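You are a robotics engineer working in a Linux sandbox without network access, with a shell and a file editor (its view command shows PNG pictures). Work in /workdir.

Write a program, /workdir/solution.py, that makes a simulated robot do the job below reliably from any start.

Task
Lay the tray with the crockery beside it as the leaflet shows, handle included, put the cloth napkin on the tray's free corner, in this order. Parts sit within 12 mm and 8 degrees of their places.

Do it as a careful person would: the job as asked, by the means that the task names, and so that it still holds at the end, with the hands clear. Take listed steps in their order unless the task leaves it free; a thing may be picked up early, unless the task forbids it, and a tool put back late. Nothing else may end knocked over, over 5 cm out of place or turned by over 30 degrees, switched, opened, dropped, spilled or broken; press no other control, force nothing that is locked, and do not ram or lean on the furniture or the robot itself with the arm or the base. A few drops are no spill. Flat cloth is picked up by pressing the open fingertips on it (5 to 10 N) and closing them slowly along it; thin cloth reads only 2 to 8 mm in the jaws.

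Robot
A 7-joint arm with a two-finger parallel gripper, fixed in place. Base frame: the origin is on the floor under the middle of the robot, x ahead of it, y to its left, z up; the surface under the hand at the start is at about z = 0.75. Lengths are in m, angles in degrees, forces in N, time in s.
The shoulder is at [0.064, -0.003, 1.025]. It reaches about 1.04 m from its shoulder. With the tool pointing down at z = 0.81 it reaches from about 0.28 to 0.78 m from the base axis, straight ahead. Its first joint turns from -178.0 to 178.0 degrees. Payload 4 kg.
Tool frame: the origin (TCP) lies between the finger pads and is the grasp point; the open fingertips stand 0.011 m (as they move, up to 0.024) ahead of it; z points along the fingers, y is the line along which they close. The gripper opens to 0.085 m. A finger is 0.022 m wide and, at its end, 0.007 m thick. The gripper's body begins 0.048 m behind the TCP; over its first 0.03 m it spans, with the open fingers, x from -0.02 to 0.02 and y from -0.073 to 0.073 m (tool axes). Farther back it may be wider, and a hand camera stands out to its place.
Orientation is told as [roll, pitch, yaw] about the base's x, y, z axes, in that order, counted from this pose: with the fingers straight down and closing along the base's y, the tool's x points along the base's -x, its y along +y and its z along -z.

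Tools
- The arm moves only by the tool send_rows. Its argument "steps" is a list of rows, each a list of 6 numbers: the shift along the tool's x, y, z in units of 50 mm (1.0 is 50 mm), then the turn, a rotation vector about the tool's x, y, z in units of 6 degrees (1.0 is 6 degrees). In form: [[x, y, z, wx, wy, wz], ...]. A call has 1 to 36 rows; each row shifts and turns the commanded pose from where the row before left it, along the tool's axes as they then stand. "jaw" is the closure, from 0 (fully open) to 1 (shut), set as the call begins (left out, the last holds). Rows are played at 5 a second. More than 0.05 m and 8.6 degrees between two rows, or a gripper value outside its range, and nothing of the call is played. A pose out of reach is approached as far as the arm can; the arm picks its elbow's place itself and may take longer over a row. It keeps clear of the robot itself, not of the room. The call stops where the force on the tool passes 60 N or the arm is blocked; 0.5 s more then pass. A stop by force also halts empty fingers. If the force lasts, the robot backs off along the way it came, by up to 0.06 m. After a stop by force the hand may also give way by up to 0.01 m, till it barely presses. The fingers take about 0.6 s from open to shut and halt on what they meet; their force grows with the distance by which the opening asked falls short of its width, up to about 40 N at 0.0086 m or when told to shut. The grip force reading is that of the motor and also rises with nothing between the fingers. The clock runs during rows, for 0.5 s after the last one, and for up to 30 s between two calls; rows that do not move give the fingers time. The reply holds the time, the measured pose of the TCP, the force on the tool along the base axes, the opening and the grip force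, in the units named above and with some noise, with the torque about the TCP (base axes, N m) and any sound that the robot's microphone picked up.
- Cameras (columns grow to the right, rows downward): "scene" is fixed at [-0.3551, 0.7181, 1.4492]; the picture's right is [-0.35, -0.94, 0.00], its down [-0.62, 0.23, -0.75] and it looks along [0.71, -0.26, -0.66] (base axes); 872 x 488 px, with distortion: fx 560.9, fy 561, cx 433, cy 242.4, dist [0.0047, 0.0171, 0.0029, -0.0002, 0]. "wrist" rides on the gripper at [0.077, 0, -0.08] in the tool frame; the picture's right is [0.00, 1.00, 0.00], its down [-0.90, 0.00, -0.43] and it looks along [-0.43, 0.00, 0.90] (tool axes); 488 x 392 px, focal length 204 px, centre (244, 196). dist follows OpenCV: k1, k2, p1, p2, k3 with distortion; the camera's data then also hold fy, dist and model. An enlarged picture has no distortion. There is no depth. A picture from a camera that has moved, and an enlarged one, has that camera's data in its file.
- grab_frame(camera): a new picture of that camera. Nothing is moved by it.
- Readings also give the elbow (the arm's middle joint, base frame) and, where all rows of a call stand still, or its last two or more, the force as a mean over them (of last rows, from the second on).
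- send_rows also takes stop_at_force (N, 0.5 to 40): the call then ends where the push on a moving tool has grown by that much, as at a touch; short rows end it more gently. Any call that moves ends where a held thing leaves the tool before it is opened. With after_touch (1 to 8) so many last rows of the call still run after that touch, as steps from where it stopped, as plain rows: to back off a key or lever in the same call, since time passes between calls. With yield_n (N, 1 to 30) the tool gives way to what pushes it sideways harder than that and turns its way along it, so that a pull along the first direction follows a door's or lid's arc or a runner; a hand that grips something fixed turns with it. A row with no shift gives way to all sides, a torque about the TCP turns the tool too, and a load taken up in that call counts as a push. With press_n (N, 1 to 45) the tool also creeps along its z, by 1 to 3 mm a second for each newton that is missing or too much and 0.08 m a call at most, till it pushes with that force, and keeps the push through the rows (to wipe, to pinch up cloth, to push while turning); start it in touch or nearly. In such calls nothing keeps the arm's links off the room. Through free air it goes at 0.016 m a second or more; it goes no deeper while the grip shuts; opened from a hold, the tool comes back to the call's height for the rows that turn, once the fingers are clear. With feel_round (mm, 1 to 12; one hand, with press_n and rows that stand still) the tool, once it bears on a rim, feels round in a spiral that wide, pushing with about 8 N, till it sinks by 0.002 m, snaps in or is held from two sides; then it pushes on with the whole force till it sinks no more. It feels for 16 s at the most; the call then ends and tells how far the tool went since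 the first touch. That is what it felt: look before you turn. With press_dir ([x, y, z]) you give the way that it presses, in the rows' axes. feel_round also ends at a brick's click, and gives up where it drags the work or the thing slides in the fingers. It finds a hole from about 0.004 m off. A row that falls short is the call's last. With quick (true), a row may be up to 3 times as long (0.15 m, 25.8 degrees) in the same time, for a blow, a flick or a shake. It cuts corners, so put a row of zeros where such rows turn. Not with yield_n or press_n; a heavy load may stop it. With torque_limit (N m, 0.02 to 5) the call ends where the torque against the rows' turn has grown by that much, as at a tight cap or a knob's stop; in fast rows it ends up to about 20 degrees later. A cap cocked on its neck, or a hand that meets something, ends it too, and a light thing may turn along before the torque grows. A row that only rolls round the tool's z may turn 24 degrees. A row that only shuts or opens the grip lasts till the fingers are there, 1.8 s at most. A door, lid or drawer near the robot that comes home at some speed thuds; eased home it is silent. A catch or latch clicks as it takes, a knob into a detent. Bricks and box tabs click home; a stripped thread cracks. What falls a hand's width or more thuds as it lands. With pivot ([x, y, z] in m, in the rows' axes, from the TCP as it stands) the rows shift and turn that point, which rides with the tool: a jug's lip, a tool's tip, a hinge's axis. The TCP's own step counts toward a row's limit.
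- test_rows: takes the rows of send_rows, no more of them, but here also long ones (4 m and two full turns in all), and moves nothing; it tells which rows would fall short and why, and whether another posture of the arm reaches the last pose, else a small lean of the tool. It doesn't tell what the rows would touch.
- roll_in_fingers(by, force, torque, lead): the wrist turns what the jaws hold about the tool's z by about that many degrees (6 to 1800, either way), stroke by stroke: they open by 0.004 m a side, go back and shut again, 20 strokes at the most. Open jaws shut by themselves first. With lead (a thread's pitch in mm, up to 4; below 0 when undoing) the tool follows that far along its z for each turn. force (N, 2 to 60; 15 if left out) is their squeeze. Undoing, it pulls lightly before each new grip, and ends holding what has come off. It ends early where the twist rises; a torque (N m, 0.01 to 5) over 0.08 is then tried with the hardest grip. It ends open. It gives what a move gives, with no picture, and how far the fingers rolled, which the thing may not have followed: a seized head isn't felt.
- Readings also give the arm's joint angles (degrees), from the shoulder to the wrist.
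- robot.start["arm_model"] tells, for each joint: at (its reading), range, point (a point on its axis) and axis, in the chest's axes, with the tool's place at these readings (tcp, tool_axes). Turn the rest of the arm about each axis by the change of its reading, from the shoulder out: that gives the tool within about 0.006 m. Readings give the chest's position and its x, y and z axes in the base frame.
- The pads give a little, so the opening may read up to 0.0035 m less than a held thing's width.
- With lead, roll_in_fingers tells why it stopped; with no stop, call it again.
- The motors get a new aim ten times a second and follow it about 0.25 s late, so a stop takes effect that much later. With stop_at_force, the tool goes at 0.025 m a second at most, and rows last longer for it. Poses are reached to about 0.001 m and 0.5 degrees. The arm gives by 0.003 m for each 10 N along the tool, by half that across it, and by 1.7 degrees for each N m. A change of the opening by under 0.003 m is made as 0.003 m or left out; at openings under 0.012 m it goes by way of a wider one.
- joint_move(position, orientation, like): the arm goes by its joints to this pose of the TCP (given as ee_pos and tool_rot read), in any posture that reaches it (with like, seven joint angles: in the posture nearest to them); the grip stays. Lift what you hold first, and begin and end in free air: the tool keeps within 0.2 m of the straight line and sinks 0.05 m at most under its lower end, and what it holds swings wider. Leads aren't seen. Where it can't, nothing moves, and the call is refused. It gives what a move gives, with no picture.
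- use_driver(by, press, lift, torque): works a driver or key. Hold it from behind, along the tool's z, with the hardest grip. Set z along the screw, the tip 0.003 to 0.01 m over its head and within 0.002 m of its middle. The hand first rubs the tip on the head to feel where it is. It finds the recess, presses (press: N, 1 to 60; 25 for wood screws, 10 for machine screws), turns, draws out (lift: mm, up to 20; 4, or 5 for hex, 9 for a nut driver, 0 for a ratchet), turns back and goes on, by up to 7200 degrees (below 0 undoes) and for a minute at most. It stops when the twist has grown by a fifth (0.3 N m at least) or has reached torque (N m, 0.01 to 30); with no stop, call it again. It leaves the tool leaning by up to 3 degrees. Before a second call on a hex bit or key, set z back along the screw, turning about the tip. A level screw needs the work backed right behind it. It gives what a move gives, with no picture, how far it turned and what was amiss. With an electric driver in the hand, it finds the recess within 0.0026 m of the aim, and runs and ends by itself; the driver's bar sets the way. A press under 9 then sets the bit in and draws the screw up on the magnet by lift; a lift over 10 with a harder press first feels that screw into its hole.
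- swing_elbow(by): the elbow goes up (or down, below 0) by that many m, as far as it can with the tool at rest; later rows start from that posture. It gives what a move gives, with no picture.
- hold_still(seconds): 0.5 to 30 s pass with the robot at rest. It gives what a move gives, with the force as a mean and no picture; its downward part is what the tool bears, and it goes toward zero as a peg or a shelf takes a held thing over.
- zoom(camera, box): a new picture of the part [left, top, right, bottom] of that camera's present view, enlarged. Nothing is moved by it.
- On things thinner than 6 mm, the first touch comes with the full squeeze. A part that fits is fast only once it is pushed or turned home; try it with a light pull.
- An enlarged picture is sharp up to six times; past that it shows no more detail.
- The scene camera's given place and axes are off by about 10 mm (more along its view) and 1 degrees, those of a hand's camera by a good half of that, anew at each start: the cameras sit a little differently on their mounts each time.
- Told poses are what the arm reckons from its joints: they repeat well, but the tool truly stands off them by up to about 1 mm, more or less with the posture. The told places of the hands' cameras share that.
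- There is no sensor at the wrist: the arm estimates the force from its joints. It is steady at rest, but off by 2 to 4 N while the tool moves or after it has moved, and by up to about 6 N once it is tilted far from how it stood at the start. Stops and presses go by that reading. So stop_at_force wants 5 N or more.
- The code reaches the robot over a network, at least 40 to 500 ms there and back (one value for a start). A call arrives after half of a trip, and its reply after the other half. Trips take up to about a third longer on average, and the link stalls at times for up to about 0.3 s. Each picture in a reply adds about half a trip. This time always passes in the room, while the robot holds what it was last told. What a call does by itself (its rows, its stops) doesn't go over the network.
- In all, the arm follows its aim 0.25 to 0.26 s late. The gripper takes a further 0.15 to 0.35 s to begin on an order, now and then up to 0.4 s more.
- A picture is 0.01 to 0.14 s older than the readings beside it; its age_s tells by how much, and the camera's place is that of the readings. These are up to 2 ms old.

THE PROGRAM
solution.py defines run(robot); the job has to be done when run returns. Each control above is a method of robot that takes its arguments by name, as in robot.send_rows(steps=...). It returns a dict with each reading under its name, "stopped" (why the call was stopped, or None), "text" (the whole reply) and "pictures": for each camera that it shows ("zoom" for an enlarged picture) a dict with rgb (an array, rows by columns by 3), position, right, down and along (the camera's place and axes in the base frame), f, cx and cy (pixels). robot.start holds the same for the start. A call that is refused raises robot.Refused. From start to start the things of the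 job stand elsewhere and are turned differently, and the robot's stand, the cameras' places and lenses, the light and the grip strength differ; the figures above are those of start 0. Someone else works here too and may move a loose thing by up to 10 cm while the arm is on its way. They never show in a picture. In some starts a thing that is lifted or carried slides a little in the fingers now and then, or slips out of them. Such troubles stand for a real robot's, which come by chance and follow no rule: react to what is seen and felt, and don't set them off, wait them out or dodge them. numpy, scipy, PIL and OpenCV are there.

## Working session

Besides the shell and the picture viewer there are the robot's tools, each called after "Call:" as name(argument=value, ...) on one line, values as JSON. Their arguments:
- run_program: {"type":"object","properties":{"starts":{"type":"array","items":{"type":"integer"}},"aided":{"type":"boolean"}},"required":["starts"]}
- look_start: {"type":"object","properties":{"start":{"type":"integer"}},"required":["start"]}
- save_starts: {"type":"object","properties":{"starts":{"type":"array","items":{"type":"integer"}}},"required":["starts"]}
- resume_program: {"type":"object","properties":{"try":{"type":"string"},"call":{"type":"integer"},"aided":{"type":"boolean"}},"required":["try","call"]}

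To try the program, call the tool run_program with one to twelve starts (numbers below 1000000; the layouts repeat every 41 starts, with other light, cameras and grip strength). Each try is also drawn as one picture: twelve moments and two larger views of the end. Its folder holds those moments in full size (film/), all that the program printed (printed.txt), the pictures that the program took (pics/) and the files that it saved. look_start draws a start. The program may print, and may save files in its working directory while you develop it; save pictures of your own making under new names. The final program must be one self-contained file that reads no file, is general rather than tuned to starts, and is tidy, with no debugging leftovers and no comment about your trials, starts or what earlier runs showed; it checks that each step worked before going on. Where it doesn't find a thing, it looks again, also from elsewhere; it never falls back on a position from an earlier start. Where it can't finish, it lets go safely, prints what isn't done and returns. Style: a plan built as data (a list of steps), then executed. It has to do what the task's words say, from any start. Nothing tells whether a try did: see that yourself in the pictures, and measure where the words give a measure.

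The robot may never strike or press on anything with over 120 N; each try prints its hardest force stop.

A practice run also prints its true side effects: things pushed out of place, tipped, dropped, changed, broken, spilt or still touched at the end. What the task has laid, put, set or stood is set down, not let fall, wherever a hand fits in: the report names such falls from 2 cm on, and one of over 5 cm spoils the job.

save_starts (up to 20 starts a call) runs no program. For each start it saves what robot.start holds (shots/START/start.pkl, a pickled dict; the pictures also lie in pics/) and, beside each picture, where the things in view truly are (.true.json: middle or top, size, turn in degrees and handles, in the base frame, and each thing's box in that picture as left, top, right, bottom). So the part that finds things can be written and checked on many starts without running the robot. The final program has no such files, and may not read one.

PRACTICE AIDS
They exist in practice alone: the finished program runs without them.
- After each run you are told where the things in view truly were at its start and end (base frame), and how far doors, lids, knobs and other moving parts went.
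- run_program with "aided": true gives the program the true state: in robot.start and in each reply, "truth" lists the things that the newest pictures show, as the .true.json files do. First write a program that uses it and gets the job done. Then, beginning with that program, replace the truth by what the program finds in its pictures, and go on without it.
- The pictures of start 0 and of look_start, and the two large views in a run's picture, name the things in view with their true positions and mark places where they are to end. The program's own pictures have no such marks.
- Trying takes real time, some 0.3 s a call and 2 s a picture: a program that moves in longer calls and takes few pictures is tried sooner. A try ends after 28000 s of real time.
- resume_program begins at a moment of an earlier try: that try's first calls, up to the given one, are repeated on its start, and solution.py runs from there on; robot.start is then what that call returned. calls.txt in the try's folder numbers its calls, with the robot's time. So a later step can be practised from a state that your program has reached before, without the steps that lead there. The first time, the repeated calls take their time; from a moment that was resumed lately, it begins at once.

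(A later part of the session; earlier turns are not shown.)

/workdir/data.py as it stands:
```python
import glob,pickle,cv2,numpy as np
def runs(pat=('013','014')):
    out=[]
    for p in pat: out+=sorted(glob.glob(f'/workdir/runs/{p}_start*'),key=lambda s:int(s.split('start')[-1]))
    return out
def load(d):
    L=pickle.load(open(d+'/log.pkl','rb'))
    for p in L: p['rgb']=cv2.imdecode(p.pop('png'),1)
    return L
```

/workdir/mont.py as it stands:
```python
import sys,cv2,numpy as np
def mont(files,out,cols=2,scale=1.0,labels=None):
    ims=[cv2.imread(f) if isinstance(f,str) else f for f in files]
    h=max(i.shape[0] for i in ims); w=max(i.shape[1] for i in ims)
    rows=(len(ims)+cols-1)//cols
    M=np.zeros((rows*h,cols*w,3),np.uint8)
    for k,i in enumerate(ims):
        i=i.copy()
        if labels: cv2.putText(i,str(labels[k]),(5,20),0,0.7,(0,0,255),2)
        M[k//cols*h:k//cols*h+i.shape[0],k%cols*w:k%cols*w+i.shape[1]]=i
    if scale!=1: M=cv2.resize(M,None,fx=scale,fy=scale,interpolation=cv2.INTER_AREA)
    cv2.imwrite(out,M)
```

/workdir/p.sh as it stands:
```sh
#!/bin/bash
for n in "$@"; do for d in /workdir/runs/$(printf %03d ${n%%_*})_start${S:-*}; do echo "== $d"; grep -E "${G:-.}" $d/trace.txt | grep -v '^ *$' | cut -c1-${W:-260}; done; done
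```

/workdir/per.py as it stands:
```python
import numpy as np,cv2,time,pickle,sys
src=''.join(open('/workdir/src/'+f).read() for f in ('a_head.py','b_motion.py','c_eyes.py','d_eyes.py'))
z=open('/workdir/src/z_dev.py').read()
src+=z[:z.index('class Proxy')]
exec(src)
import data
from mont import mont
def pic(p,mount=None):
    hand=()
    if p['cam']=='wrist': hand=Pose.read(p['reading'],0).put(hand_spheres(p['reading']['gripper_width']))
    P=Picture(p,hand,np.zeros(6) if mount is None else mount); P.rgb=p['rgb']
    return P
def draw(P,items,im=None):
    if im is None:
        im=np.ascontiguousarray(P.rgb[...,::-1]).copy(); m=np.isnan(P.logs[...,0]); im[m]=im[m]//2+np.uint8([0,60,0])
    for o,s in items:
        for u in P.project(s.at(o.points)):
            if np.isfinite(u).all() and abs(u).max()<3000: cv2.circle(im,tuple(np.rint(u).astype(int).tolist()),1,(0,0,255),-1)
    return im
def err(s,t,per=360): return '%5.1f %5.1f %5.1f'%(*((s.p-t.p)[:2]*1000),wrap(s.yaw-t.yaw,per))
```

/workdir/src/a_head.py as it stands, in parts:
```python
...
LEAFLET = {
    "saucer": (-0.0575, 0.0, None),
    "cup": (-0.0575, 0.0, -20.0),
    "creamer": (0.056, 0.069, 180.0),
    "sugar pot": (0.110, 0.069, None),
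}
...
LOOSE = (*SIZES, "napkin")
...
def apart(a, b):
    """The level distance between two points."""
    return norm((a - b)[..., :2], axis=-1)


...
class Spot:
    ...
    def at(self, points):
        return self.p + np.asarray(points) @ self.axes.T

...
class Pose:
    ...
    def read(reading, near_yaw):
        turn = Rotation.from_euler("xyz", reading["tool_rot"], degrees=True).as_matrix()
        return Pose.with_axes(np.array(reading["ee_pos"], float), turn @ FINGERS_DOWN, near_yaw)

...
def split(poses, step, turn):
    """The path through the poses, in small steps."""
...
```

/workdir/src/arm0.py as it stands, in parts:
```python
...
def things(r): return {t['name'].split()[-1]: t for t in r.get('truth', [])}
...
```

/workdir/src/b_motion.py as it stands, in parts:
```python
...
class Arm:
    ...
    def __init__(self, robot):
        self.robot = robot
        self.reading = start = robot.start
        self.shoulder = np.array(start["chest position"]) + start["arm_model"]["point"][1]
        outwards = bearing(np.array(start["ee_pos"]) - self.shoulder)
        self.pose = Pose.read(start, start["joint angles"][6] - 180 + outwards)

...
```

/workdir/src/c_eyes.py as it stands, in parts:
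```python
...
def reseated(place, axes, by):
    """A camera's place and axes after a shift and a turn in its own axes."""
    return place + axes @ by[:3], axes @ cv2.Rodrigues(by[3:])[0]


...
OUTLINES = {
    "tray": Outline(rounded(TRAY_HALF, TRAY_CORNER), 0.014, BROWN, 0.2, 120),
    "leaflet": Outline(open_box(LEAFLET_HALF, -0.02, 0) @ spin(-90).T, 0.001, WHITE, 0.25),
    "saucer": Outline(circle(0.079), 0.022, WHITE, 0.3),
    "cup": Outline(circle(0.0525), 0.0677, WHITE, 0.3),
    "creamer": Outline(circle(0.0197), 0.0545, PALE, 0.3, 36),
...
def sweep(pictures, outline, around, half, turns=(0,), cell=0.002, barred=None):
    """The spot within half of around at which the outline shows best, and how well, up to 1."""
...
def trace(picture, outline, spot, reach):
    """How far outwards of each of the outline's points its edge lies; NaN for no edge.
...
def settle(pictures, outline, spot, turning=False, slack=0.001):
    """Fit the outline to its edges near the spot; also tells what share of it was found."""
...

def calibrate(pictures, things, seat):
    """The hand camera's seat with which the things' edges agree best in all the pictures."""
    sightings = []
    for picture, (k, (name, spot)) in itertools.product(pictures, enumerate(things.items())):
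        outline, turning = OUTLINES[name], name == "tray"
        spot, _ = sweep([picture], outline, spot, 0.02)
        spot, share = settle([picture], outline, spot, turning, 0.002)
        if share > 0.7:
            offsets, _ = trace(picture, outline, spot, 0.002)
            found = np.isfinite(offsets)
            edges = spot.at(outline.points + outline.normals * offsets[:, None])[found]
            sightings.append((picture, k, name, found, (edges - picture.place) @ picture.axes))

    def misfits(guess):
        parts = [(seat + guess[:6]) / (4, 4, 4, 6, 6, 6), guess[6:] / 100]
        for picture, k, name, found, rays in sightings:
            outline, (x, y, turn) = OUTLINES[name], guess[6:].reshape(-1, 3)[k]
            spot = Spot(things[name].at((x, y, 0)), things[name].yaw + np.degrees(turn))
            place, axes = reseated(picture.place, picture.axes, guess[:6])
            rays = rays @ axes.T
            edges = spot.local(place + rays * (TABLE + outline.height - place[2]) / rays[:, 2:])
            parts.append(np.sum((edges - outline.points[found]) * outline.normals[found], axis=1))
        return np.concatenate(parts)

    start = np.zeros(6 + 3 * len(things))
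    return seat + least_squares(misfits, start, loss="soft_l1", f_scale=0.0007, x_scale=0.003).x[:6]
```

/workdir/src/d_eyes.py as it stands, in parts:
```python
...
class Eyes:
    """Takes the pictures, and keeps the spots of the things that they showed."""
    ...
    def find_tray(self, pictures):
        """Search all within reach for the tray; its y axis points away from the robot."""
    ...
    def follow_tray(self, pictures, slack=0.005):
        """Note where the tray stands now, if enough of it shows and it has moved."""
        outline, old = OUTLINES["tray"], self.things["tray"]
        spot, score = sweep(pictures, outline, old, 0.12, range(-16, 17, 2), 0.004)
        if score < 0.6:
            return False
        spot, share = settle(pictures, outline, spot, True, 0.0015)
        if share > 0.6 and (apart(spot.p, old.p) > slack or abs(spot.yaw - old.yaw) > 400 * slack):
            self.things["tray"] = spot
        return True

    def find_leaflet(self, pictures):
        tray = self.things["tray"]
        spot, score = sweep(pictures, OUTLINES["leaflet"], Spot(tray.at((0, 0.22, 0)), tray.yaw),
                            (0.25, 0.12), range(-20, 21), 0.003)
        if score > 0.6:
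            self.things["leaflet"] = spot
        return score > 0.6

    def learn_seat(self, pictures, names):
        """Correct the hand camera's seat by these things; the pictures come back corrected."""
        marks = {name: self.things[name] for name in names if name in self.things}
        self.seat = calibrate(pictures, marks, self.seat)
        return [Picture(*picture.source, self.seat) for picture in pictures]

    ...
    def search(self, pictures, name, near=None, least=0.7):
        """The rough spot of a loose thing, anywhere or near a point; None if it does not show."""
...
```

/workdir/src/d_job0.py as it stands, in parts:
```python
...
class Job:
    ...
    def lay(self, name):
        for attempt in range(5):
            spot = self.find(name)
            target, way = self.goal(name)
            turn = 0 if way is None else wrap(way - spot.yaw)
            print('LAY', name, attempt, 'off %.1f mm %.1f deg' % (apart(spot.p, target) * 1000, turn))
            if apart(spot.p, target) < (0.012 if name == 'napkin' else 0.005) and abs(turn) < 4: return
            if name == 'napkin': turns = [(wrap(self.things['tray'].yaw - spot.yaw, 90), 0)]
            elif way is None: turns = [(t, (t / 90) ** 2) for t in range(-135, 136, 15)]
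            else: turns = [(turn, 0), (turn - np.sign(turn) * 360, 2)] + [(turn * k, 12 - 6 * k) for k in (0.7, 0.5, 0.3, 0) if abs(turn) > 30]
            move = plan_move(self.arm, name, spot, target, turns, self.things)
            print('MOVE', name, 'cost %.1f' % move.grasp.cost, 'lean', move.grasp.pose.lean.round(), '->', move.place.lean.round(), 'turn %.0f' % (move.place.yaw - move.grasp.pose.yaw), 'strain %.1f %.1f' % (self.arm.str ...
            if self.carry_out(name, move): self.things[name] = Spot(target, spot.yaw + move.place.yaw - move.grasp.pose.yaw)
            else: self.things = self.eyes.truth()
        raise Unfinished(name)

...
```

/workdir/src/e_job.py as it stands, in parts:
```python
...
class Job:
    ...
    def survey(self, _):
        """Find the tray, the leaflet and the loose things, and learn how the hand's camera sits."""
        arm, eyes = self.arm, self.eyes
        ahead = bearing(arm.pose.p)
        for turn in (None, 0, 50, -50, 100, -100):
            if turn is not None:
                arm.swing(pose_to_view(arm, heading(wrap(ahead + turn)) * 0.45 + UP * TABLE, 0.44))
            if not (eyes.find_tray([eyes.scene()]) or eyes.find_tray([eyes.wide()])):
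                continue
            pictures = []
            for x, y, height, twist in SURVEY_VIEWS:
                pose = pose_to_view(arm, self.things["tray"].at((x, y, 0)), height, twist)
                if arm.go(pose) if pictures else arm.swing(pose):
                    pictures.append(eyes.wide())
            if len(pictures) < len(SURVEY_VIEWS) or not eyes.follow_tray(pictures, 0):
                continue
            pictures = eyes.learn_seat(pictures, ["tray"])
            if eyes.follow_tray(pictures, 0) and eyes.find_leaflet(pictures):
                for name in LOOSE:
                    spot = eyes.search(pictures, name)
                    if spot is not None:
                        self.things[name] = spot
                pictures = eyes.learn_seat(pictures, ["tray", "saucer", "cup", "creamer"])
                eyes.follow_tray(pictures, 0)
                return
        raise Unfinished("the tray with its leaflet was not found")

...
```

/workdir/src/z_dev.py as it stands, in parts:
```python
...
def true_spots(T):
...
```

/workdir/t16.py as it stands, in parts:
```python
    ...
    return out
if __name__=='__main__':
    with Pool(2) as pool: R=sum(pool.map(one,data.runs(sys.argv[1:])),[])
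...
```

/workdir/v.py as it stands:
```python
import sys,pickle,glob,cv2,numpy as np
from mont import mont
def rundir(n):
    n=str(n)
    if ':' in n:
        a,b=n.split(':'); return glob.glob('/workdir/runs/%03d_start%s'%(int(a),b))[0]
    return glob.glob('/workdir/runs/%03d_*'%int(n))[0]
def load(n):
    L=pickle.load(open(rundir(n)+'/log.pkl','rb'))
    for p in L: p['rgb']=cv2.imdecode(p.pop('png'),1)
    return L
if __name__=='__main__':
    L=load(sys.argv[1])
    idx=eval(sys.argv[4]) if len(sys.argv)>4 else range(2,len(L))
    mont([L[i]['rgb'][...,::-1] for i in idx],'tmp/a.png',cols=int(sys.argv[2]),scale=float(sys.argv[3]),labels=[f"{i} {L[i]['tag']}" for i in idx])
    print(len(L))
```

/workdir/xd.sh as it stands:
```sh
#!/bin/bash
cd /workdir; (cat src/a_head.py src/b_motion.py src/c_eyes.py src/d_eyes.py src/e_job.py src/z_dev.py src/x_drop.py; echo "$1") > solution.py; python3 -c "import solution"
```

```bash
cd /workdir && S=5 W=200 G="^[A-Z ]|STOP|pick" ./p.sh 21 | head -60; python3 v.py 21:7 5 0.7 "[i for i,p in enumerate(L) if p['zoom'] and p['tag'][:3] in ('top','sid')]"
```

```text
== /workdir/runs/021_start5
SURVEY seat [-3.5  1.4 -0.2] [ 0.39 -0.23 -0.62]
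   tray [0.5209, 0.4467, 0.75] -43.7 err 1.6 mm 0.3 deg
   leaflet [0.6552, 0.5515, 0.75] -50.0 err 13.8 mm 1.0 deg
   saucer [0.6598, 0.2051, 0.75] -44.0 err 6.3 mm -0.0 deg
   cup [0.3262, 0.6023, 0.75] -113.0 err 4.3 mm 15.0 deg
   creamer [0.1859, 0.5348, 0.75] -44.0 err 7.1 mm 166.0 deg
   sugar pot [0.5593, 0.1297, 0.75] -44.0 err 2.3 mm 0.0 deg
   napkin [0.4377, 0.2875, 0.75] -44.0 err 0.5 mm 2.7 deg
WATCH tra:2 lea:14 sau:6 cup:4 cre:7 sug:2 nap:1
MEASURE ok
FIND sugar pot [0.5543, 0.1313, 0.75] -43.7 err 3.0 mm 0.0 deg off 304.1 mm 0.0 deg tray [0.5209, 0.4467, 0.75] -43.7 err 1.6 mm 0.3 deg
WATCH tra:2 lea:14 sau:6 cup:4 cre:7 sug:3 nap:1
MEASURE ok
FIND creamer [0.1797, 0.5386, 0.75] 151.5 err 1.9 mm 1.5 deg off 436.9 mm -15.2 deg tray [0.5209, 0.4467, 0.75] -43.7 err 1.6 mm 0.3 deg
WATCH tra:2 lea:14 sau:6 cup:4 cre:2 sug:3 nap:1
MEASURE ok
FIND cup [0.3238, 0.6051, 0.75] -126.7 err 1.7 mm 1.3 deg off 522.4 mm 63.0 deg tray [0.5209, 0.4467, 0.75] -43.7 err 1.6 mm 0.3 deg
WATCH tra:6 lea:14 sau:6 cup:2 cre:2 sug:3 nap:1
MEASURE ok
FIND saucer [0.6545, 0.2106, 0.75] -43.7 err 1.6 mm -0.0 deg off 333.9 mm 0.0 deg tray [0.5154, 0.4517, 0.75] -43.7 err 5.9 mm 0.3 deg
21 pick saucer t=40 n=10 [0.6549, 0.104, 0.8912] F [0.4, -0.4, 0.3] w 0.0202 g 0.2 q [-26, 61, -25, 66, -34, 71, 27]  
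22 pick saucer t=42 n=5 [0.6539, 0.1038, 0.7955] F [2.0, -0.7, -1.2] w 0.0202 g 0.1 q [-25, 70, -24, 66, -34, 65, 33]  
STILL_THERE ('saucer', np.False_)
PICK ('saucer', False, 'lean', [0.0, 56.0, 0.0], 'cost 0.0')
WATCH tra:6 lea:14 sau:2 cup:2 cre:2 sug:3 nap:1
MEASURE ok
FIND cup [0.3238, 0.6054, 0.75] -126.7 err 1.5 mm 1.3 deg off 515.0 mm 63.0 deg tray [0.5257, 0.4464, 0.75] -43.7 err 5.9 mm 0.3 deg
29 pick cup t=51 n=4 [0.3678, 0.5726, 0.8901] F [0.5, 1.2, 0.3] w 0.032 g 0.1 q [52, 54, -13, 50, 3, 74, -8]  
30 pick cup t=52 n=2 [0.3674, 0.5719, 0.8658] F [3.0, -0.4, 1.5] w 0.032 g 0.1 q [52, 56, -13, 51, 3, 72, -7]  
     true cup [0.316, 0.595, 0.784] -> [0.256, 0.589, 0.784] yaw -128.0 -> -129.0 tilt 0 @ pick cup
STILL_THERE ('cup', False)
PICK ('cup', False, 'lean', [-6.0, 5.0, 0.0], 'cost 0.2')
WATCH tra:6 lea:14 sau:2 cup:59 cre:2 sug:3 nap:1
MEASURE ok
FIND creamer [0.1801, 0.5385, 0.75] 151.2 err 1.7 mm 1.2 deg off 441.2 mm -14.9 deg tray [0.5257, 0.4464, 0.75] -43.7 err 5.9 mm 0.3 deg
37 pick creamer t=60 n=16 [0.1802, 0.5387, 0.8895] F [0.8, 1.2, 0.9] w 0.0644 g 0.0 q [83, 40, 10, 76, -7, 63, -101]  
38 pick creamer t=62 n=3 [0.1804, 0.5388, 0.8469] F [2.0, 2.5, 1.0] w 0.0644 g 0.0 q [82, 43, 9, 80, -8, 56, -101]  
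STILL_THERE ('creamer', np.False_)
PICK ('creamer', False, 'lean', [-0.0, 0.0, 0.0], 'cost 0.0')
WATCH tra:6 lea:14 sau:2 cup:59 cre:2 sug:3 nap:1
MEASURE ok
FIND sugar pot [0.5545, 0.1313, 0.75] -43.7 err 2.8 mm 0.0 deg off 305.3 mm 0.0 deg tray [0.5257, 0.4464, 0.75] -43.7 err 5.9 mm 0.3 deg
45 pick sugar pot t=69 n=4 [0.5537, 0.1315, 0.8898] F [2.2, -0.7, 0.8] w 0.0644 g 0.0 q [20, 35, 8, 86, -5, 58, -10]  
46 pick sugar pot t=70 n=3 [0.5549, 0.1312, 0.8478] F [1.6, -1.0, 1.0] w 0.0644 g 0.1 q [19, 38, 8, 89, -6, 51, -8]  
STILL_THERE ('sugar pot', np.True_)
48 pick sugar pot t=74 n=13 [0.5543, 0.1316, 0.7861] F [0.7, -0.6, 1.2] w 0.0644 g 0.2 q [19, 44, 7, 92, -7, 43, -8]  
49 pick sugar pot t=76 n=4 [0.5544, 0.1315, 0.7866] F [0.8, -0.7, 2.1] w 0.0443 g 33.6 q [19, 44, 7, 92, -7, 43, -8]  
PICK ('sugar pot', True, 'lean', [-0.0, 0.0, 0.0], 'cost 0.0')
50 pick sugar pot t=77 n=3 [0.5546, 0.1314, 0.8154] F [1.7, 2.4, -0.2] w 0.0443 g 33.0 q [19, 41, 7, 91, -6, 47, -9]  
     true pot [0.557, 0.131, 0.778] -> [0.557, 0.131, 0.807] yaw -27.0 -> -27.0 tilt 0 @ pick sugar pot
51 pick sugar pot t=81 n=16 [0.4593, 0.3387, 0.8166] F [-0.4, 1.5, -0.3] w 0.0443 g 32.5 q [44, 42, 8, 88, -7, 49, -33]  
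     true pot [0.557, 0.131, 0.807] -> [0.461, 0.339, 0.808] yaw -27.0 -> -27.0 tilt 0 @ pick sugar pot
     true pot [0.461, 0.339, 0.808] -> [0.427, 0.293, 0.774] yaw -27.0 -> -20.0 tilt 87 @ drop sugar pot
     true napkin [0.438, 0.287, 0.752] -> [0.435, 0.282, 0.752] yaw None -> None tilt None @ drop sugar pot
WATCH tra:6 lea:14 sau:2 cup:59 cre:2 sug:56 nap:6
WATCH tra:6 lea:14 sau:2 cup:59 cre:2 sug:0 nap:6
WATCH tra:6 lea:14 sau:2 cup:59 cre:2 sug:0 nap:6
WATCH tra:6 lea:14 sau:2 cup:59 cre:2 sug:0 nap:6
WATCH tra:6 lea:14 sau:2 cup:59 cre:2 sug:0 nap:6
60
```

View /workdir/tmp/a.png

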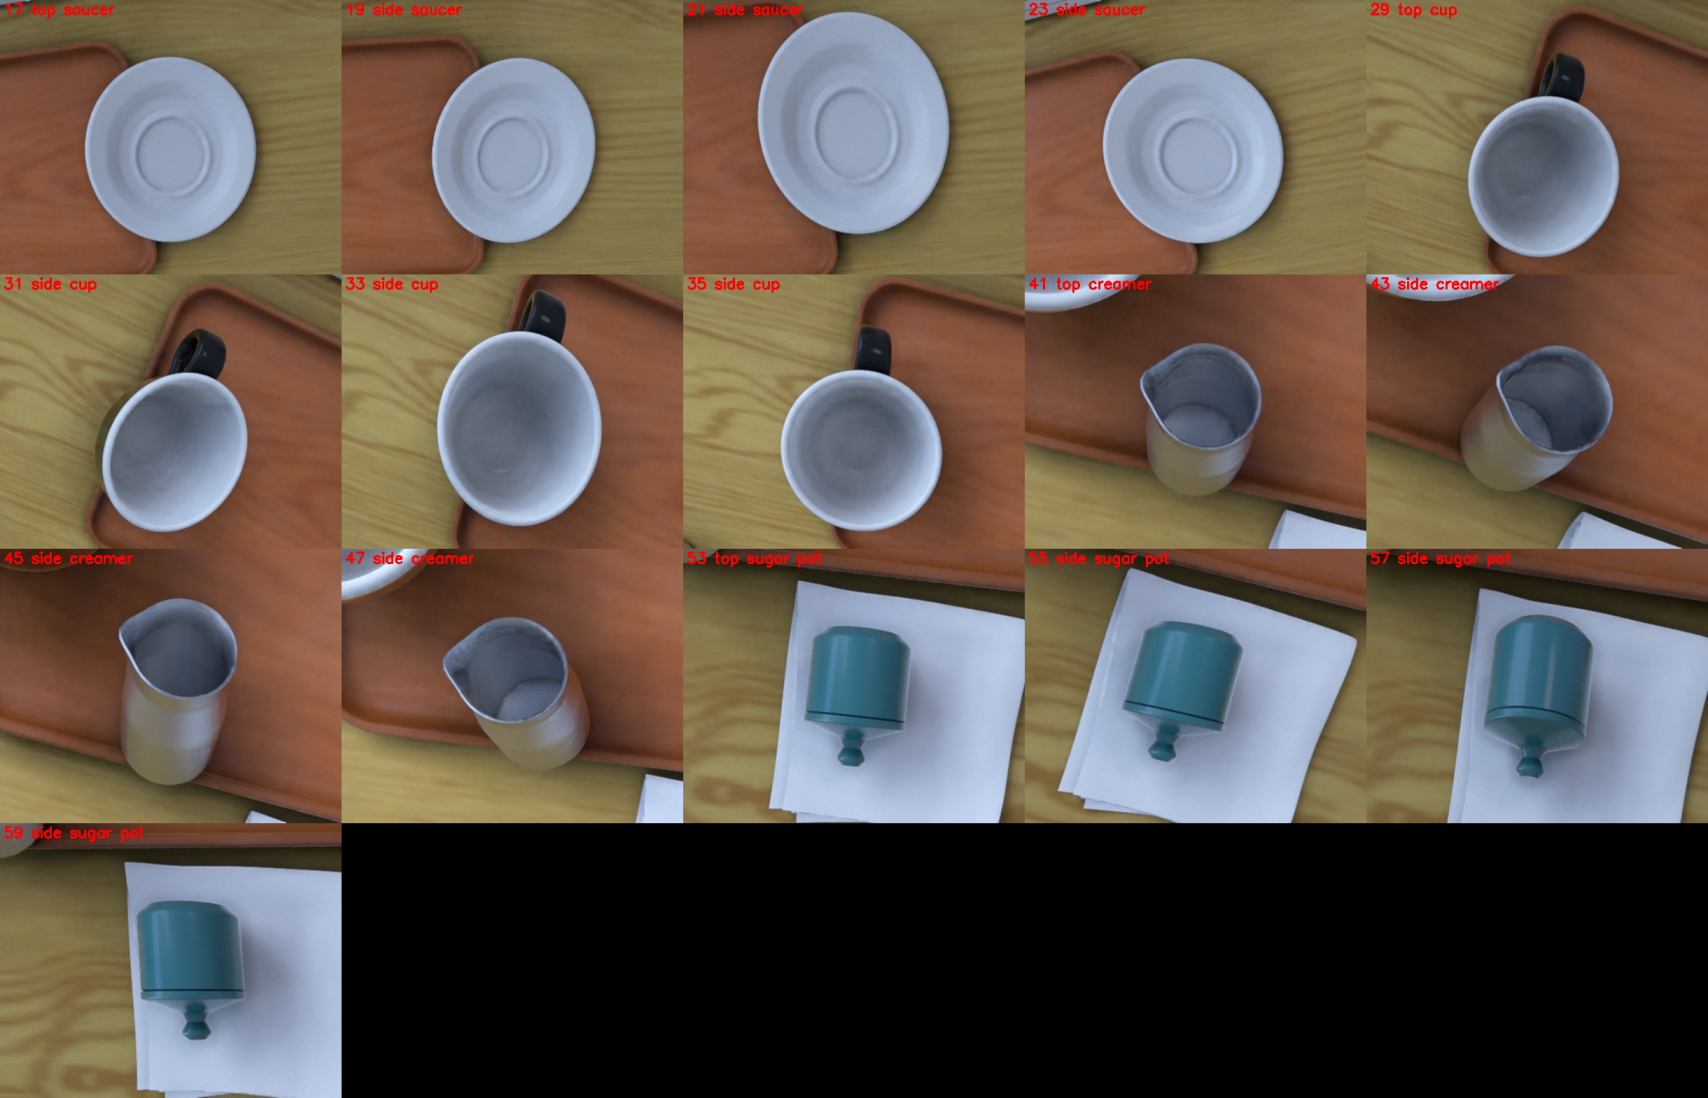

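```bash
cd /workdir && S=5 W=200 G="survey" ./p.sh 21 | head; python3 v.py 21:5 4 0.9 "range(0,8)"; for s in 0 2 4 6 7; do S=$s W=150 G="^SURVEY|^   (tray|saucer|cup|cre|sug)" ./p.sh 21 | sed -E 's/\[0\.[^]]*\]//' | tr '\n' ' ' | cut -c1-330; echo; done
```

```text
== /workdir/runs/021_start5
2 survey table t=14 n=0 [0.5331, 0.4387, 1.0305] F [0.1, -0.7, -0.9] w 0.0853 g 0.0 q [46, 43, 8, 46, -5, 83, -93]  
4 survey table t=17 n=13 [0.4511, 0.3939, 1.0604] F [2.0, 1.7, -0.5] w 0.0853 g 0.2 q [37, 29, -13, 66, 7, 77, -4]  
6 survey table t=20 n=13 [0.4948, 0.4742, 1.0309] F [2.2, 1.4, 2.2] w 0.0853 g 0.0 q [35, 45, -31, 46, 22, 84, 86]  
33
== /workdir/runs/021_start0 SURVEY seat [-2.6  1.8 10.4] [-0.4   0.11 -0.79]    tray  -44.0 err 1.6 mm 0.0 deg    saucer  -44.3 err 0.5 mm 0.0 deg    cup  -68.3 err 0.8 mm -18.3 deg    creamer  -44.3 err 1.1 mm 166.7 deg    sugar pot  -44.3 err 2.4 mm 0.0 deg 

== /workdir/runs/021_start2 SURVEY seat [  0.3  -3.6 -11.5] [ 0.21 -0.28  0.89]    tray  -44.5 err 3.3 mm -0.5 deg    saucer  -44.5 err 3.9 mm 0.0 deg    cup  24.5 err 2.8 mm -2.5 deg    creamer  -44.5 err 3.5 mm -164.5 deg    sugar pot  -44.5 err 3.9 mm 0.0 deg 

== /workdir/runs/021_start4 SURVEY seat [ -1.9   5.4 -11.9] [ 0.32  0.03 -0.13]    tray  -44.1 err 2.0 mm -0.1 deg    saucer  -44.0 err 2.1 mm -0.0 deg    creamer  -44.0 err 8.6 mm -177.0 deg    sugar pot  -44.0 err 3.9 mm -0.0 deg 

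== /workdir/runs/021_start6 SURVEY seat [ 0.5  2.3 -5.3] [-0.19 -0.09  0.6 ]    tray  -44.7 err 1.7 mm -0.7 deg    saucer  -44.9 err 3.4 mm 0.0 deg    cup  57.1 err 1.4 mm -15.9 deg    creamer  -44.9 err 1.4 mm 167.1 deg    sugar pot  -44.9 err 4.6 mm 0.0 deg 

== /workdir/runs/021_start7 SURVEY seat [ 0.3  3.  -7.8] [ 0.4   0.09 -0.43]    tray  -44.2 err 2.0 mm -0.2 deg    saucer  -44.2 err 0.7 mm -0.0 deg    cup  48.8 err 1.8 mm -9.2 deg    creamer  -44.2 err 1.8 mm -176.2 deg    sugar pot  -44.2 err 4.3 mm -0.0 deg 
```

View /workdir/tmp/a.png

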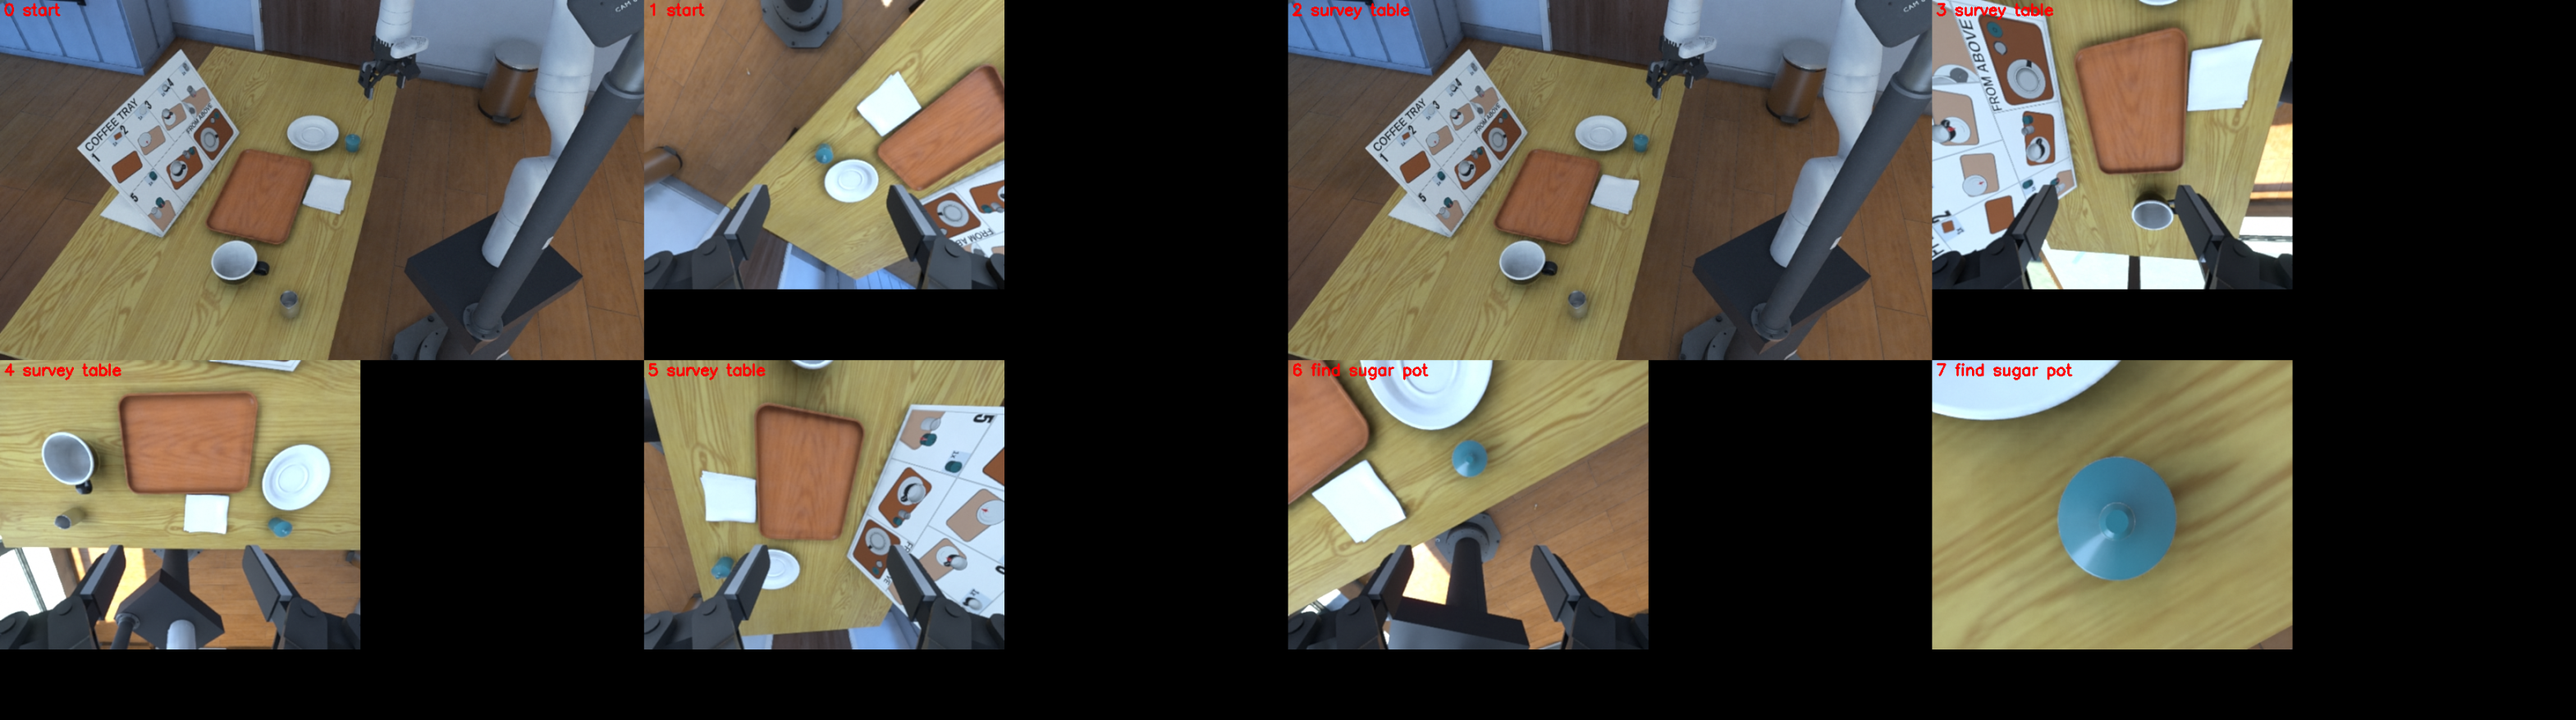

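```bash
cd /workdir && cat > t30.py <<'E'
from per import *
import glob
def replay(d, verbose=False):
    L=data.load(d); S=[p for p in L if p['tag']=='survey table']
    sc=[p for p in S if p['cam']=='scene'][0]; W=[p for p in S if p['cam']=='wrist'][-3:]
    T={}
    for p in L:
        if p['tag'] in('start','survey table'): T.update(true_spots(p['truth']))
    e=Eyes(None,None); e.find_tray([pic(sc)]); P=[pic(p) for p in W]
    ok=e.follow_tray(P,0)
    if verbose: print('tray',ok,err(e.things['tray'],T['tray']))
    def shares(P,names):
        for n in names:
            if n not in e.things: continue
            out=[]
            for p in P:
                s,sc_=sweep([p],OUTLINES[n],e.things[n],0.02); s,sh=settle([p],OUTLINES[n],s,n=='tray',0.002); out.append('%.2f/%.2f %s'%(sc_,sh,err(s,T[n]) if n=='tray' else err(s,T[n])[:11]))
            print('   ',n,' | '.join(out))
    if verbose: shares(P,['tray'])
    P=e.learn_seat(P,['tray'])
    if verbose: print((e.seat[:3]*1000).round(1),np.degrees(e.seat[3:]).round(2))
    e.follow_tray(P,0); e.find_leaflet(P)
    for n in LOOSE:
        s=e.search(P,n)
        if s is not None: e.things[n]=s
    if verbose: shares(P,['tray','saucer','cup','creamer'])
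    P=e.learn_seat(P,["tray","saucer","cup","creamer"]); e.follow_tray(P,0)
    if verbose: shares(P,['tray','saucer','cup','creamer'])
    print(d.split('/')[-1],(e.seat[:3]*1000).round(1),np.degrees(e.seat[3:]).round(2),'tray',err(e.things['tray'],T['tray']))
    return e,P,T,L
if __name__=='__main__':
    for a in sys.argv[1:]: replay('runs/'+a,True)
E
python3 t30.py 021_start5 021_start2 021_start4
```

```text
tray True  19.0  35.0   0.0
    tray 0.29/0.30  11.6  14.3  -0.1 | 0.31/0.34  38.7  28.7  -0.2 | 0.31/0.96   5.5   1.8  -0.1
[-0.4 -1.3  5.7] [ 0.12 -0.08 -0.02]
    tray 0.34/0.32   8.1   8.8  -0.1 | 0.36/0.31  37.6  29.4  -0.2 | 0.33/0.29  32.4  31.9   0.4
    saucer 0.18/0.20  -4.1  -1.7 | 0.98/1.00   4.5  -6.5 | 0.82/0.97   4.0   3.6
    cup 0.99/0.98  -5.0  -2.0 | 1.00/1.00   1.9  -4.9 | 0.29/0.30   2.7   2.0
    creamer 0.00/0.00   4.9  -5.2 | 0.98/0.92   3.3  -4.5 | 0.00/0.00   4.9  -5.2
    tray 0.91/0.94   0.4  -1.5   0.5 | 0.86/0.98   1.3  -0.3   0.5 | 0.90/0.92   1.1  -2.1   0.3
    saucer 0.18/0.20   3.2  -2.0 | 0.92/1.00   5.6  -3.4 | 0.73/1.00   5.6  -3.6
    cup 0.98/0.98  -6.2   1.5 | 0.99/0.98  -6.7   1.5 | 0.29/0.30  -3.9  -1.5
    creamer 0.00/0.00   4.9  -5.2 | 0.98/0.92  -7.5  -1.2 | 0.00/0.00   4.9  -5.2
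021_start5 [-3.5  1.4 -0.2] [ 0.39 -0.23 -0.62] tray   0.9  -1.3   0.3
tray True  -1.0   6.0   0.0
    tray 0.70/0.77  -4.8   1.9   0.3 | 0.77/0.88  -4.2  -9.7   0.4 | 0.89/0.90   9.3  -4.5   0.4
[  1.5  -7.4 -10. ] [-0.2  -0.43  0.86]
    tray 0.97/0.83   1.1  -3.2  -0.5 | 0.99/0.90   1.5  -2.9  -0.6 | 0.98/0.92   0.9  -3.1  -0.6
    saucer 0.38/0.53  -2.9  -2.6 | 1.00/1.00  -3.1  -1.8 | 0.66/0.93  -2.3  -5.6
    cup 0.92/1.00  -1.8   3.7 | 0.94/0.98  -0.0   3.0 | 0.06/0.10  17.9  13.3
    creamer 0.95/0.94  -3.4   3.0 | 1.00/0.92  -2.2   3.8 | 0.00/0.00  -2.2   2.7
    tray 0.99/0.82   0.9  -2.9  -0.4 | 0.99/0.91   1.6  -2.7  -0.6 | 0.99/0.98   1.4  -3.5  -0.6
    saucer 0.38/0.53  -2.0  -3.3 | 1.00/1.00  -1.7  -3.2 | 0.62/0.83  -1.7  -5.1
    cup 0.92/1.00  -2.2   4.2 | 0.95/0.98  -2.0   4.1 | 0.06/0.07  16.9  11.4
    creamer 0.95/0.94  -3.9   3.4 | 0.99/0.92  -4.0   3.9 | 0.00/0.00  -2.2   2.7
021_start2 [  0.3  -3.6 -11.5] [ 0.21 -0.28  0.89] tray   1.3  -3.0  -0.5
tray True  -2.0   7.0  -0.0
    tray 0.56/0.00  -1.5  -4.5  -0.3 | 0.60/0.00  -0.7  -5.6  -0.5 | 0.61/0.77  -0.5   0.2  -0.4
[ 0.4  1.4 -7.4] [-0.02  0.21  0.07]
    tray 0.90/0.97  -4.1  -4.4  -0.1 | 0.95/0.90   1.6  -4.6  -0.0 | 0.95/0.94   0.3   2.0  -0.2
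    saucer 0.56/0.83  -6.3   0.6 | 1.00/1.00  -0.8  -1.3 | 0.91/1.00  -2.6   4.8
    creamer 0.05/0.00  -2.9  13.6 | 1.00/0.94   5.5  -3.9 | 0.00/0.00   7.3  -4.6
    tray 0.99/0.96  -1.7  -1.4   0.1 | 1.00/0.93  -1.1  -1.3  -0.0 | 0.97/0.94  -1.4  -1.8  -0.2
    saucer 0.56/0.83  -1.7   0.6 | 1.00/1.00  -1.4  -0.2 | 0.84/1.00  -2.0  -0.7
    creamer 0.34/0.33  -6.9  -0.6 | 0.99/0.94  -3.6  -0.2 | 0.00/0.00   7.3  -4.6
021_start4 [ -1.9   5.4 -11.9] [ 0.32  0.03 -0.13] tray  -1.4  -1.4  -0.1
```

```bash
cd /workdir && python3 - <<'E'
def sub(f, a, b):
    s = open(f).read(); assert s.count(a) == 1, (f, a, s.count(a)); open(f, 'w').write(s.replace(a, b))
C='src/c_eyes.py'
sub(C,'''def calibrate(pictures, things, seat):''','''def calibrate(pictures, things, seat, slack):''')
sub(C,'''        spot, _ = sweep([picture], outline, spot, 0.02)
        spot, share = settle([picture], outline, spot, turning, 0.002)
        if share > 0.7:
            offsets, _ = trace(picture, outline, spot, 0.002)
''','''        spot, _ = sweep([picture], outline, spot, 8 * slack, cell=slack)
        spot, share = settle([picture], outline, spot, turning, slack)
        if share > 0.7:
            offsets, _ = trace(picture, outline, spot, slack)
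''')
D='src/d_eyes.py'
sub(D,'''    def learn_seat(self, pictures, names):''','''    def learn_seat(self, pictures, names, slack=0.002):''')
sub(D,'''calibrate(pictures, marks, self.seat)''','''calibrate(pictures, marks, self.seat, slack)''')
sub(D,'''        """Note where the tray stands now, if enough of it shows and it has moved."""''','''        """Note where the tray stands now, if it has moved; False if too little of it shows."""''')
sub(D,'''            self.things["tray"] = spot
        return True

    def find_leaflet''','''            self.things["tray"] = spot
        return share > 0.6

    def find_leaflet''')
E
cat > t31.py <<'E'
from per import *
import glob
from multiprocessing import Pool
def replay(d):
    try: L=data.load(d)
    except Exception as ex: return None
    S=[p for p in L if p['tag']=='survey table']
    W=[p for p in S if p['cam']=='wrist'][-3:]
    if len(W)<3: return None
    T={}
    for p in L:
        if p['tag'] in('start','survey table'): T.update(true_spots(p['truth']))
    e=Eyes(None,None); P=[pic(p) for p in W]
    out=d.split('/')[-1].ljust(12)
    def show(): return ' | %s %s tray %s'%((e.seat[:3]*1000).round(0),np.degrees(e.seat[3:]).round(1),err(e.things['tray'],T['tray']))
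    ok=e.find_tray(P)
    P=e.learn_seat(P,['tray'],0.005); ok&=e.follow_tray(P,0); e.find_leaflet(P)
    for n in LOOSE:
        s=e.search(P,n)
        if s is not None: e.things[n]=s
    P=e.learn_seat(P,["tray","saucer","cup","creamer"]); ok&=e.follow_tray(P,0)
    out+=str(ok)[0]+show()
    def worst():
        t=e.things['tray']; return max(apart(t.at((x,y,0)),T['tray'].at((x,y,0))) for x,y,_ in LEAFLET.values())*1000
    w0=worst()
    more=[]
    for p in L[L.index(W[-1])+1 if False else [i for i,q in enumerate(L) if q is W[-1]][0]+1:]:
        if not p['tag'].startswith('find'): break
        if not p['zoom']: more.append(p)
    more=more[:4]
    P=P+[pic(p,e.seat) for p in more]
    P=e.learn_seat(P,["tray","saucer","cup","creamer"]); ok=e.follow_tray(P[:3],0)
    out+=' n%d'%len(more)+show()
    return out,w0,worst(),len(more)
if __name__=='__main__':
    D=[d for d in sorted(glob.glob('runs/0*')) if int(d[5:8])>=14]
    R=[r for r in Pool(4).map(replay,D) if r]
    for r in R: print(r[0].replace('  ',' ').replace('. ',' '),'%.1f %.1f'%r[1:3])
    a=np.array([r[1:3] for r in R if r[3]>=3]); print(a.mean(0),a.max(0))
E
nproc; time python3 t31.py
```

```text
2
015_start13 T | [-6 -2 6.] [-0.2 -0.5 0.4] tray -0.1 -0.2 -0.2 n1 | [-6 -2 6.] [-0.2 -0.5 0.4] tray -0.1 -0.2 -0.2 0.8 0.7
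015_start15 T | [ 4 2 -9.] [ 0.2 -0 -0.4] tray  0.7 -0.1 -0.1 n1 | [ 4 1 -8.] [ 0.1 -0.1 -0.2] tray  0.6 -0.2 -0.2 0.7 0.9
016_start13 T | [-6 -2 6.] [-0.2 -0.5 0.3] tray -0.1 -0.3 -0.1 n4 | [-7 -3 6.] [-0.3 -0.3 0.3] tray -0.2 -0.3  0.0 0.5 0.3
016_start15 T | [ 3 1 -9.] [ 0.1 0 -0.3] tray  0.5 -0.4 -0.2 n4 | [ 3 0 -9.] [ 0  0 -0.4] tray  0.5 -0.3 -0.1 0.9 0.8
017_start1 T | [ 3  4 -19.] [-0 -0.7 -0.1] tray  1.7 -0.5  0.0 n4 | [ 2  3 -18.] [-0.1 -0.7 -0.1] tray  1.5 -0.5  0.0 1.7 1.6
017_start13 T | [-5 -2 6.] [-0.2 -0.5 0.3] tray -0.0 -0.4 -0.2 n4 | [-6 -3 7.] [-0.2 -0.4 0.3] tray -0.1 -0.3 -0.1 0.9 0.6
017_start3 T | [2 7 6.] [-0 -0 -0.5] tray  0.9 -1.1 -0.2 n4 | [2 7 7.] [ 0 -0 -0.5] tray  0.9 -1.2 -0.2 1.7 1.7
017_start8 T | [-5 1 1.] [ 0.7 0.1 -0.4] tray  1.8 -0.8 -0.0 n4 | [-5 0 1.] [ 0.6 0.1 -0.2] tray  1.8 -1.0 -0.2 1.9 2.2
020_start14 T | [-6 7 -8.] [0.4 0.5 0.2] tray  0.2 -0.3 -0.1 n4 | [-6 7 -8.] [0.4 0.4 0.3] tray  0.2 -0.4 -0.2 0.5 0.9
020_start22 T | [4 0 0.] [ 0 -0.3 -0 ] tray -1.6 -0.5 -0.3 n4 | [ 4 -1 1.] [-0 -0.2 -0.1] tray -1.5 -0.5 -0.2 2.4 2.0
020_start28 T | [ 2 5 -8.] [-0.2 0.6 0.3] tray -0.3 -1.1 -0.3 n4 | [ 1 5 -8.] [-0.1 0.8 0.2] tray -0.2 -1.0 -0.1 1.7 1.3
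020_start40 T | [5 4 9.] [-0.2 -0.6 -0 ] tray  1.4 -2.0 -0.0 n4 | [4 5 9.] [-0.1 -0.5 0 ] tray  1.5 -2.0  0.0 2.4 2.5
020_start8 T | [-4 1 1.] [ 0.7 0.1 -0.3] tray  1.9 -0.8 -0.1 n4 | [-4 0 1.] [ 0.6 0 -0.2] tray  1.8 -0.9 -0.2 2.1 2.2
020_start9 T | [-8 8 -6.] [-0.1 0.2 -0.1] tray  1.7 -2.0 -0.1 n4 | [-8 9 -5.] [0 0.3 0 ] tray  1.8 -2.0 -0.2 2.8 2.9
021_start0 T | [-2 2 10.] [-0.4 0.1 -0.8] tray  1.1 -1.2 -0.0 n4 | [-3 1 11.] [-0.4 0.1 -0.6] tray  1.1 -1.3 -0.1 1.7 1.8
021_start2 T | [ 0 -4 -12.] [ 0.2 -0.3 0.9] tray  1.4 -3.0 -0.5 n4 | [-3 -5 -9.] [0.2 0.2 0.6] tray  1.2 -2.6 -0.1 4.3 3.0
021_start4 T | [ -3  5 -13.] [ 0.3 0.1 -0.1] tray -1.4 -1.4 -0.1 n4 | [ -2  6 -12.] [ 0.4 0 -0.2] tray -1.4 -1.4 -0.0 2.1 2.0
021_start5 T | [-2 -3 5.] [-0.1 -0.5 -0.2] tray  1.0 -0.8  0.0 n4 | [-2 -3 6.] [ 0.1 -0.6 -0.1] tray  1.0 -0.7 -0.1 1.3 1.4
021_start6 T | [ 1 2 -5.] [-0.2 -0.1 0.6] tray  0.7 -1.6 -0.7 n4 | [-1 1 -5.] [-0.3 0.2 0.3] tray  0.6 -1.6 -0.3 3.1 2.5
021_start7 T | [ 1 2 -8.] [ 0.3 0.1 -0.5] tray  0.2 -1.9 -0.1 n4 | [-1 3 -7.] [ 0.4 0.2 -0.4] tray  0.3 -2.1 -0.2 2.1 2.5
[1.8927747  1.78959244] [4.29215993 2.98246593]
real	0m42.768s
user	1m21.231s
sys	0m2.557s
```

```bash
cd /workdir && python3 - <<'E'
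def sub(f, a, b):
    s = open(f).read(); assert s.count(a) == 1, (f, a, s.count(a)); open(f, 'w').write(s.replace(a, b))
J='src/e_job.py'
sub(J,'''not eyes.follow_tray(pictures, 0):
                continue
            pictures = eyes.learn_seat(pictures, ["tray"])''','''not eyes.find_tray(pictures):
                continue
            pictures = eyes.learn_seat(pictures, ["tray"], 0.005)''')
E
cat > t32.py <<'E'
from per import *
import glob
from multiprocessing import Pool
def replay(d):
    try: L=data.load(d)
    except Exception as ex: return None
    W=[p for p in L if p['tag']=='survey table' and p['cam']=='wrist'][-3:]
    if len(W)<3: return None
    T={}
    for p in L:
        if p['tag'] in('start','survey table'): T.update(true_spots(p['truth']))
    rng=np.random.default_rng(len(d)+int(d.split('start')[1])); out=d.split('/')[-1].ljust(12)
    for k in range(3):
        extra=np.r_[rng.normal(0,1,3)*(0.004,0.004,0.007),np.radians(rng.normal(0,0.5,3))]
        V=[]
        for p in W:
            q=dict(p); pl,ax=reseated(np.array(p['position']),np.c_[p['right'],p['down'],p['along']],extra); q['position']=pl; q['right'],q['down'],q['along']=ax.T; V.append(q)
        e=Eyes(None,None); P=[pic(p) for p in V]
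        if not e.find_tray(P): out+=' | NO TRAY'; continue
        P=e.learn_seat(P,['tray'],0.005); ok=e.follow_tray(P,0); ok&=e.find_leaflet(P)
        if not ok: out+=' | FAIL1'; continue
        for n in LOOSE:
            s=e.search(P,n)
            if s is not None: e.things[n]=s
        P=e.learn_seat(P,["tray","saucer","cup","creamer"]); ok&=e.follow_tray(P,0)
        out+=' | %s %s %s'%(str(ok)[0],err(e.things['tray'],T['tray']),((e.seat+extra)[:3]*1000).round(0))
    return out
if __name__=='__main__':
    D=[d for d in sorted(glob.glob('runs/0*')) if int(d[5:8])>=17]
    for r in Pool(2).map(replay,D):
        if r: print(r.replace('  ',' ').replace('. ',' '))
E
time python3 t32.py; python3 - <<'E'
import v
from mont import mont
ims=[];labs=[]
for s in (0,2,4,6):
    L=v.load('21:%d'%s)
    for i,p in enumerate(L):
        if p['zoom'] and p['tag'][:3]=='top': ims.append(p['rgb'][...,::-1]); labs.append('%d %s'%(s,p['tag']))
mont(ims,'tmp/a.png',cols=4,scale=0.7,labels=labs)
E
```

```text
017_start1  | FAIL1 | T  1.7 -0.4  0.1 [ 2  4 -19.] | T  1.7 -0.5  0.1 [ 2  4 -19.]
017_start13 | T -0.0 -0.4 -0.2 [-5 -2 6.] | T -0.0 -0.4 -0.2 [-5 -2 6.] | T -0.0 -0.4 -0.2 [-5 -2 6.]
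017_start3  | T  0.9 -1.1 -0.1 [2 6 6.] | T  0.9 -1.1 -0.2 [2 6 6.] | T  0.9 -1.1 -0.1 [2 7 6.]
017_start8  | T  1.8 -0.8  0.0 [-5 1 1.] | T  1.8 -0.8 -0.0 [-5 1 1.] | T  1.8 -0.8 -0.0 [-4 1 1.]
020_start14 | T  0.2 -0.3 -0.1 [-6 7 -8.] | T  0.2 -0.3 -0.1 [-6 7 -8.] | T  0.2 -0.3 -0.1 [-6 7 -8.]
020_start22 | T -1.6 -0.5 -0.3 [4 0 0.] | T -1.6 -0.5 -0.3 [4 0 1.] | T -1.6 -0.5 -0.3 [4 0 0.]
020_start28 | T -0.3 -1.1 -0.3 [ 2 5 -8.] | T -0.3 -1.1 -0.3 [ 3 4 -8.] | T -0.3 -1.0 -0.2 [ 2 5 -8.]
020_start40 | T  1.3 -2.0 -0.0 [5 4 9.] | T  1.4 -2.0  0.0 [5 4 9.] | T  1.3 -2.0 -0.0 [6 4 9.]
020_start8  | T  1.9 -0.8 -0.1 [-4 1 1.] | T  1.9 -0.8 -0.1 [-4 1 1.] | T  1.9 -0.8 -0.1 [-4 1 1.]
020_start9  | T  1.7 -1.9 -0.1 [-8 8 -6.] | T  1.7 -1.9 -0.1 [-7 8 -6.] | FAIL1
021_start0  | T  1.1 -1.1  0.1 [-3 2 10.] | T  1.2 -1.1  0.1 [-3 2 10.] | T  1.1 -1.2 -0.0 [-3 2 10.]
021_start2  | T  1.4 -3.1 -0.6 [ 1 -3 -12.] | T  1.4 -3.0 -0.6 [ 0 -4 -12.] | T  1.4 -3.0 -0.5 [ -0 -3 -12.]
021_start4  | T -1.4 -1.3 -0.1 [ -2  6 -13.] | T -1.4 -1.4 -0.1 [ -3  5 -13.] | FAIL1
021_start5  | T  1.0 -0.8  0.0 [-2 -3 5.] | T  1.0 -0.8  0.0 [-2 -3 5.] | T  0.9 -0.8 -0.1 [-1 -4 5.]
021_start6  | T  0.7 -1.6 -0.7 [ 1 2 -5.] | T  0.7 -1.6 -0.7 [ 0 2 -5.] | FAIL1
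021_start7  | T  0.2 -1.9  0.0 [ 0 2 -8.] | T  0.2 -1.9 -0.1 [ 0 3 -8.] | T  0.2 -2.0 -0.1 [-1 3 -8.]
real	0m58.408s
user	1m42.503s
sys	0m2.427s
```

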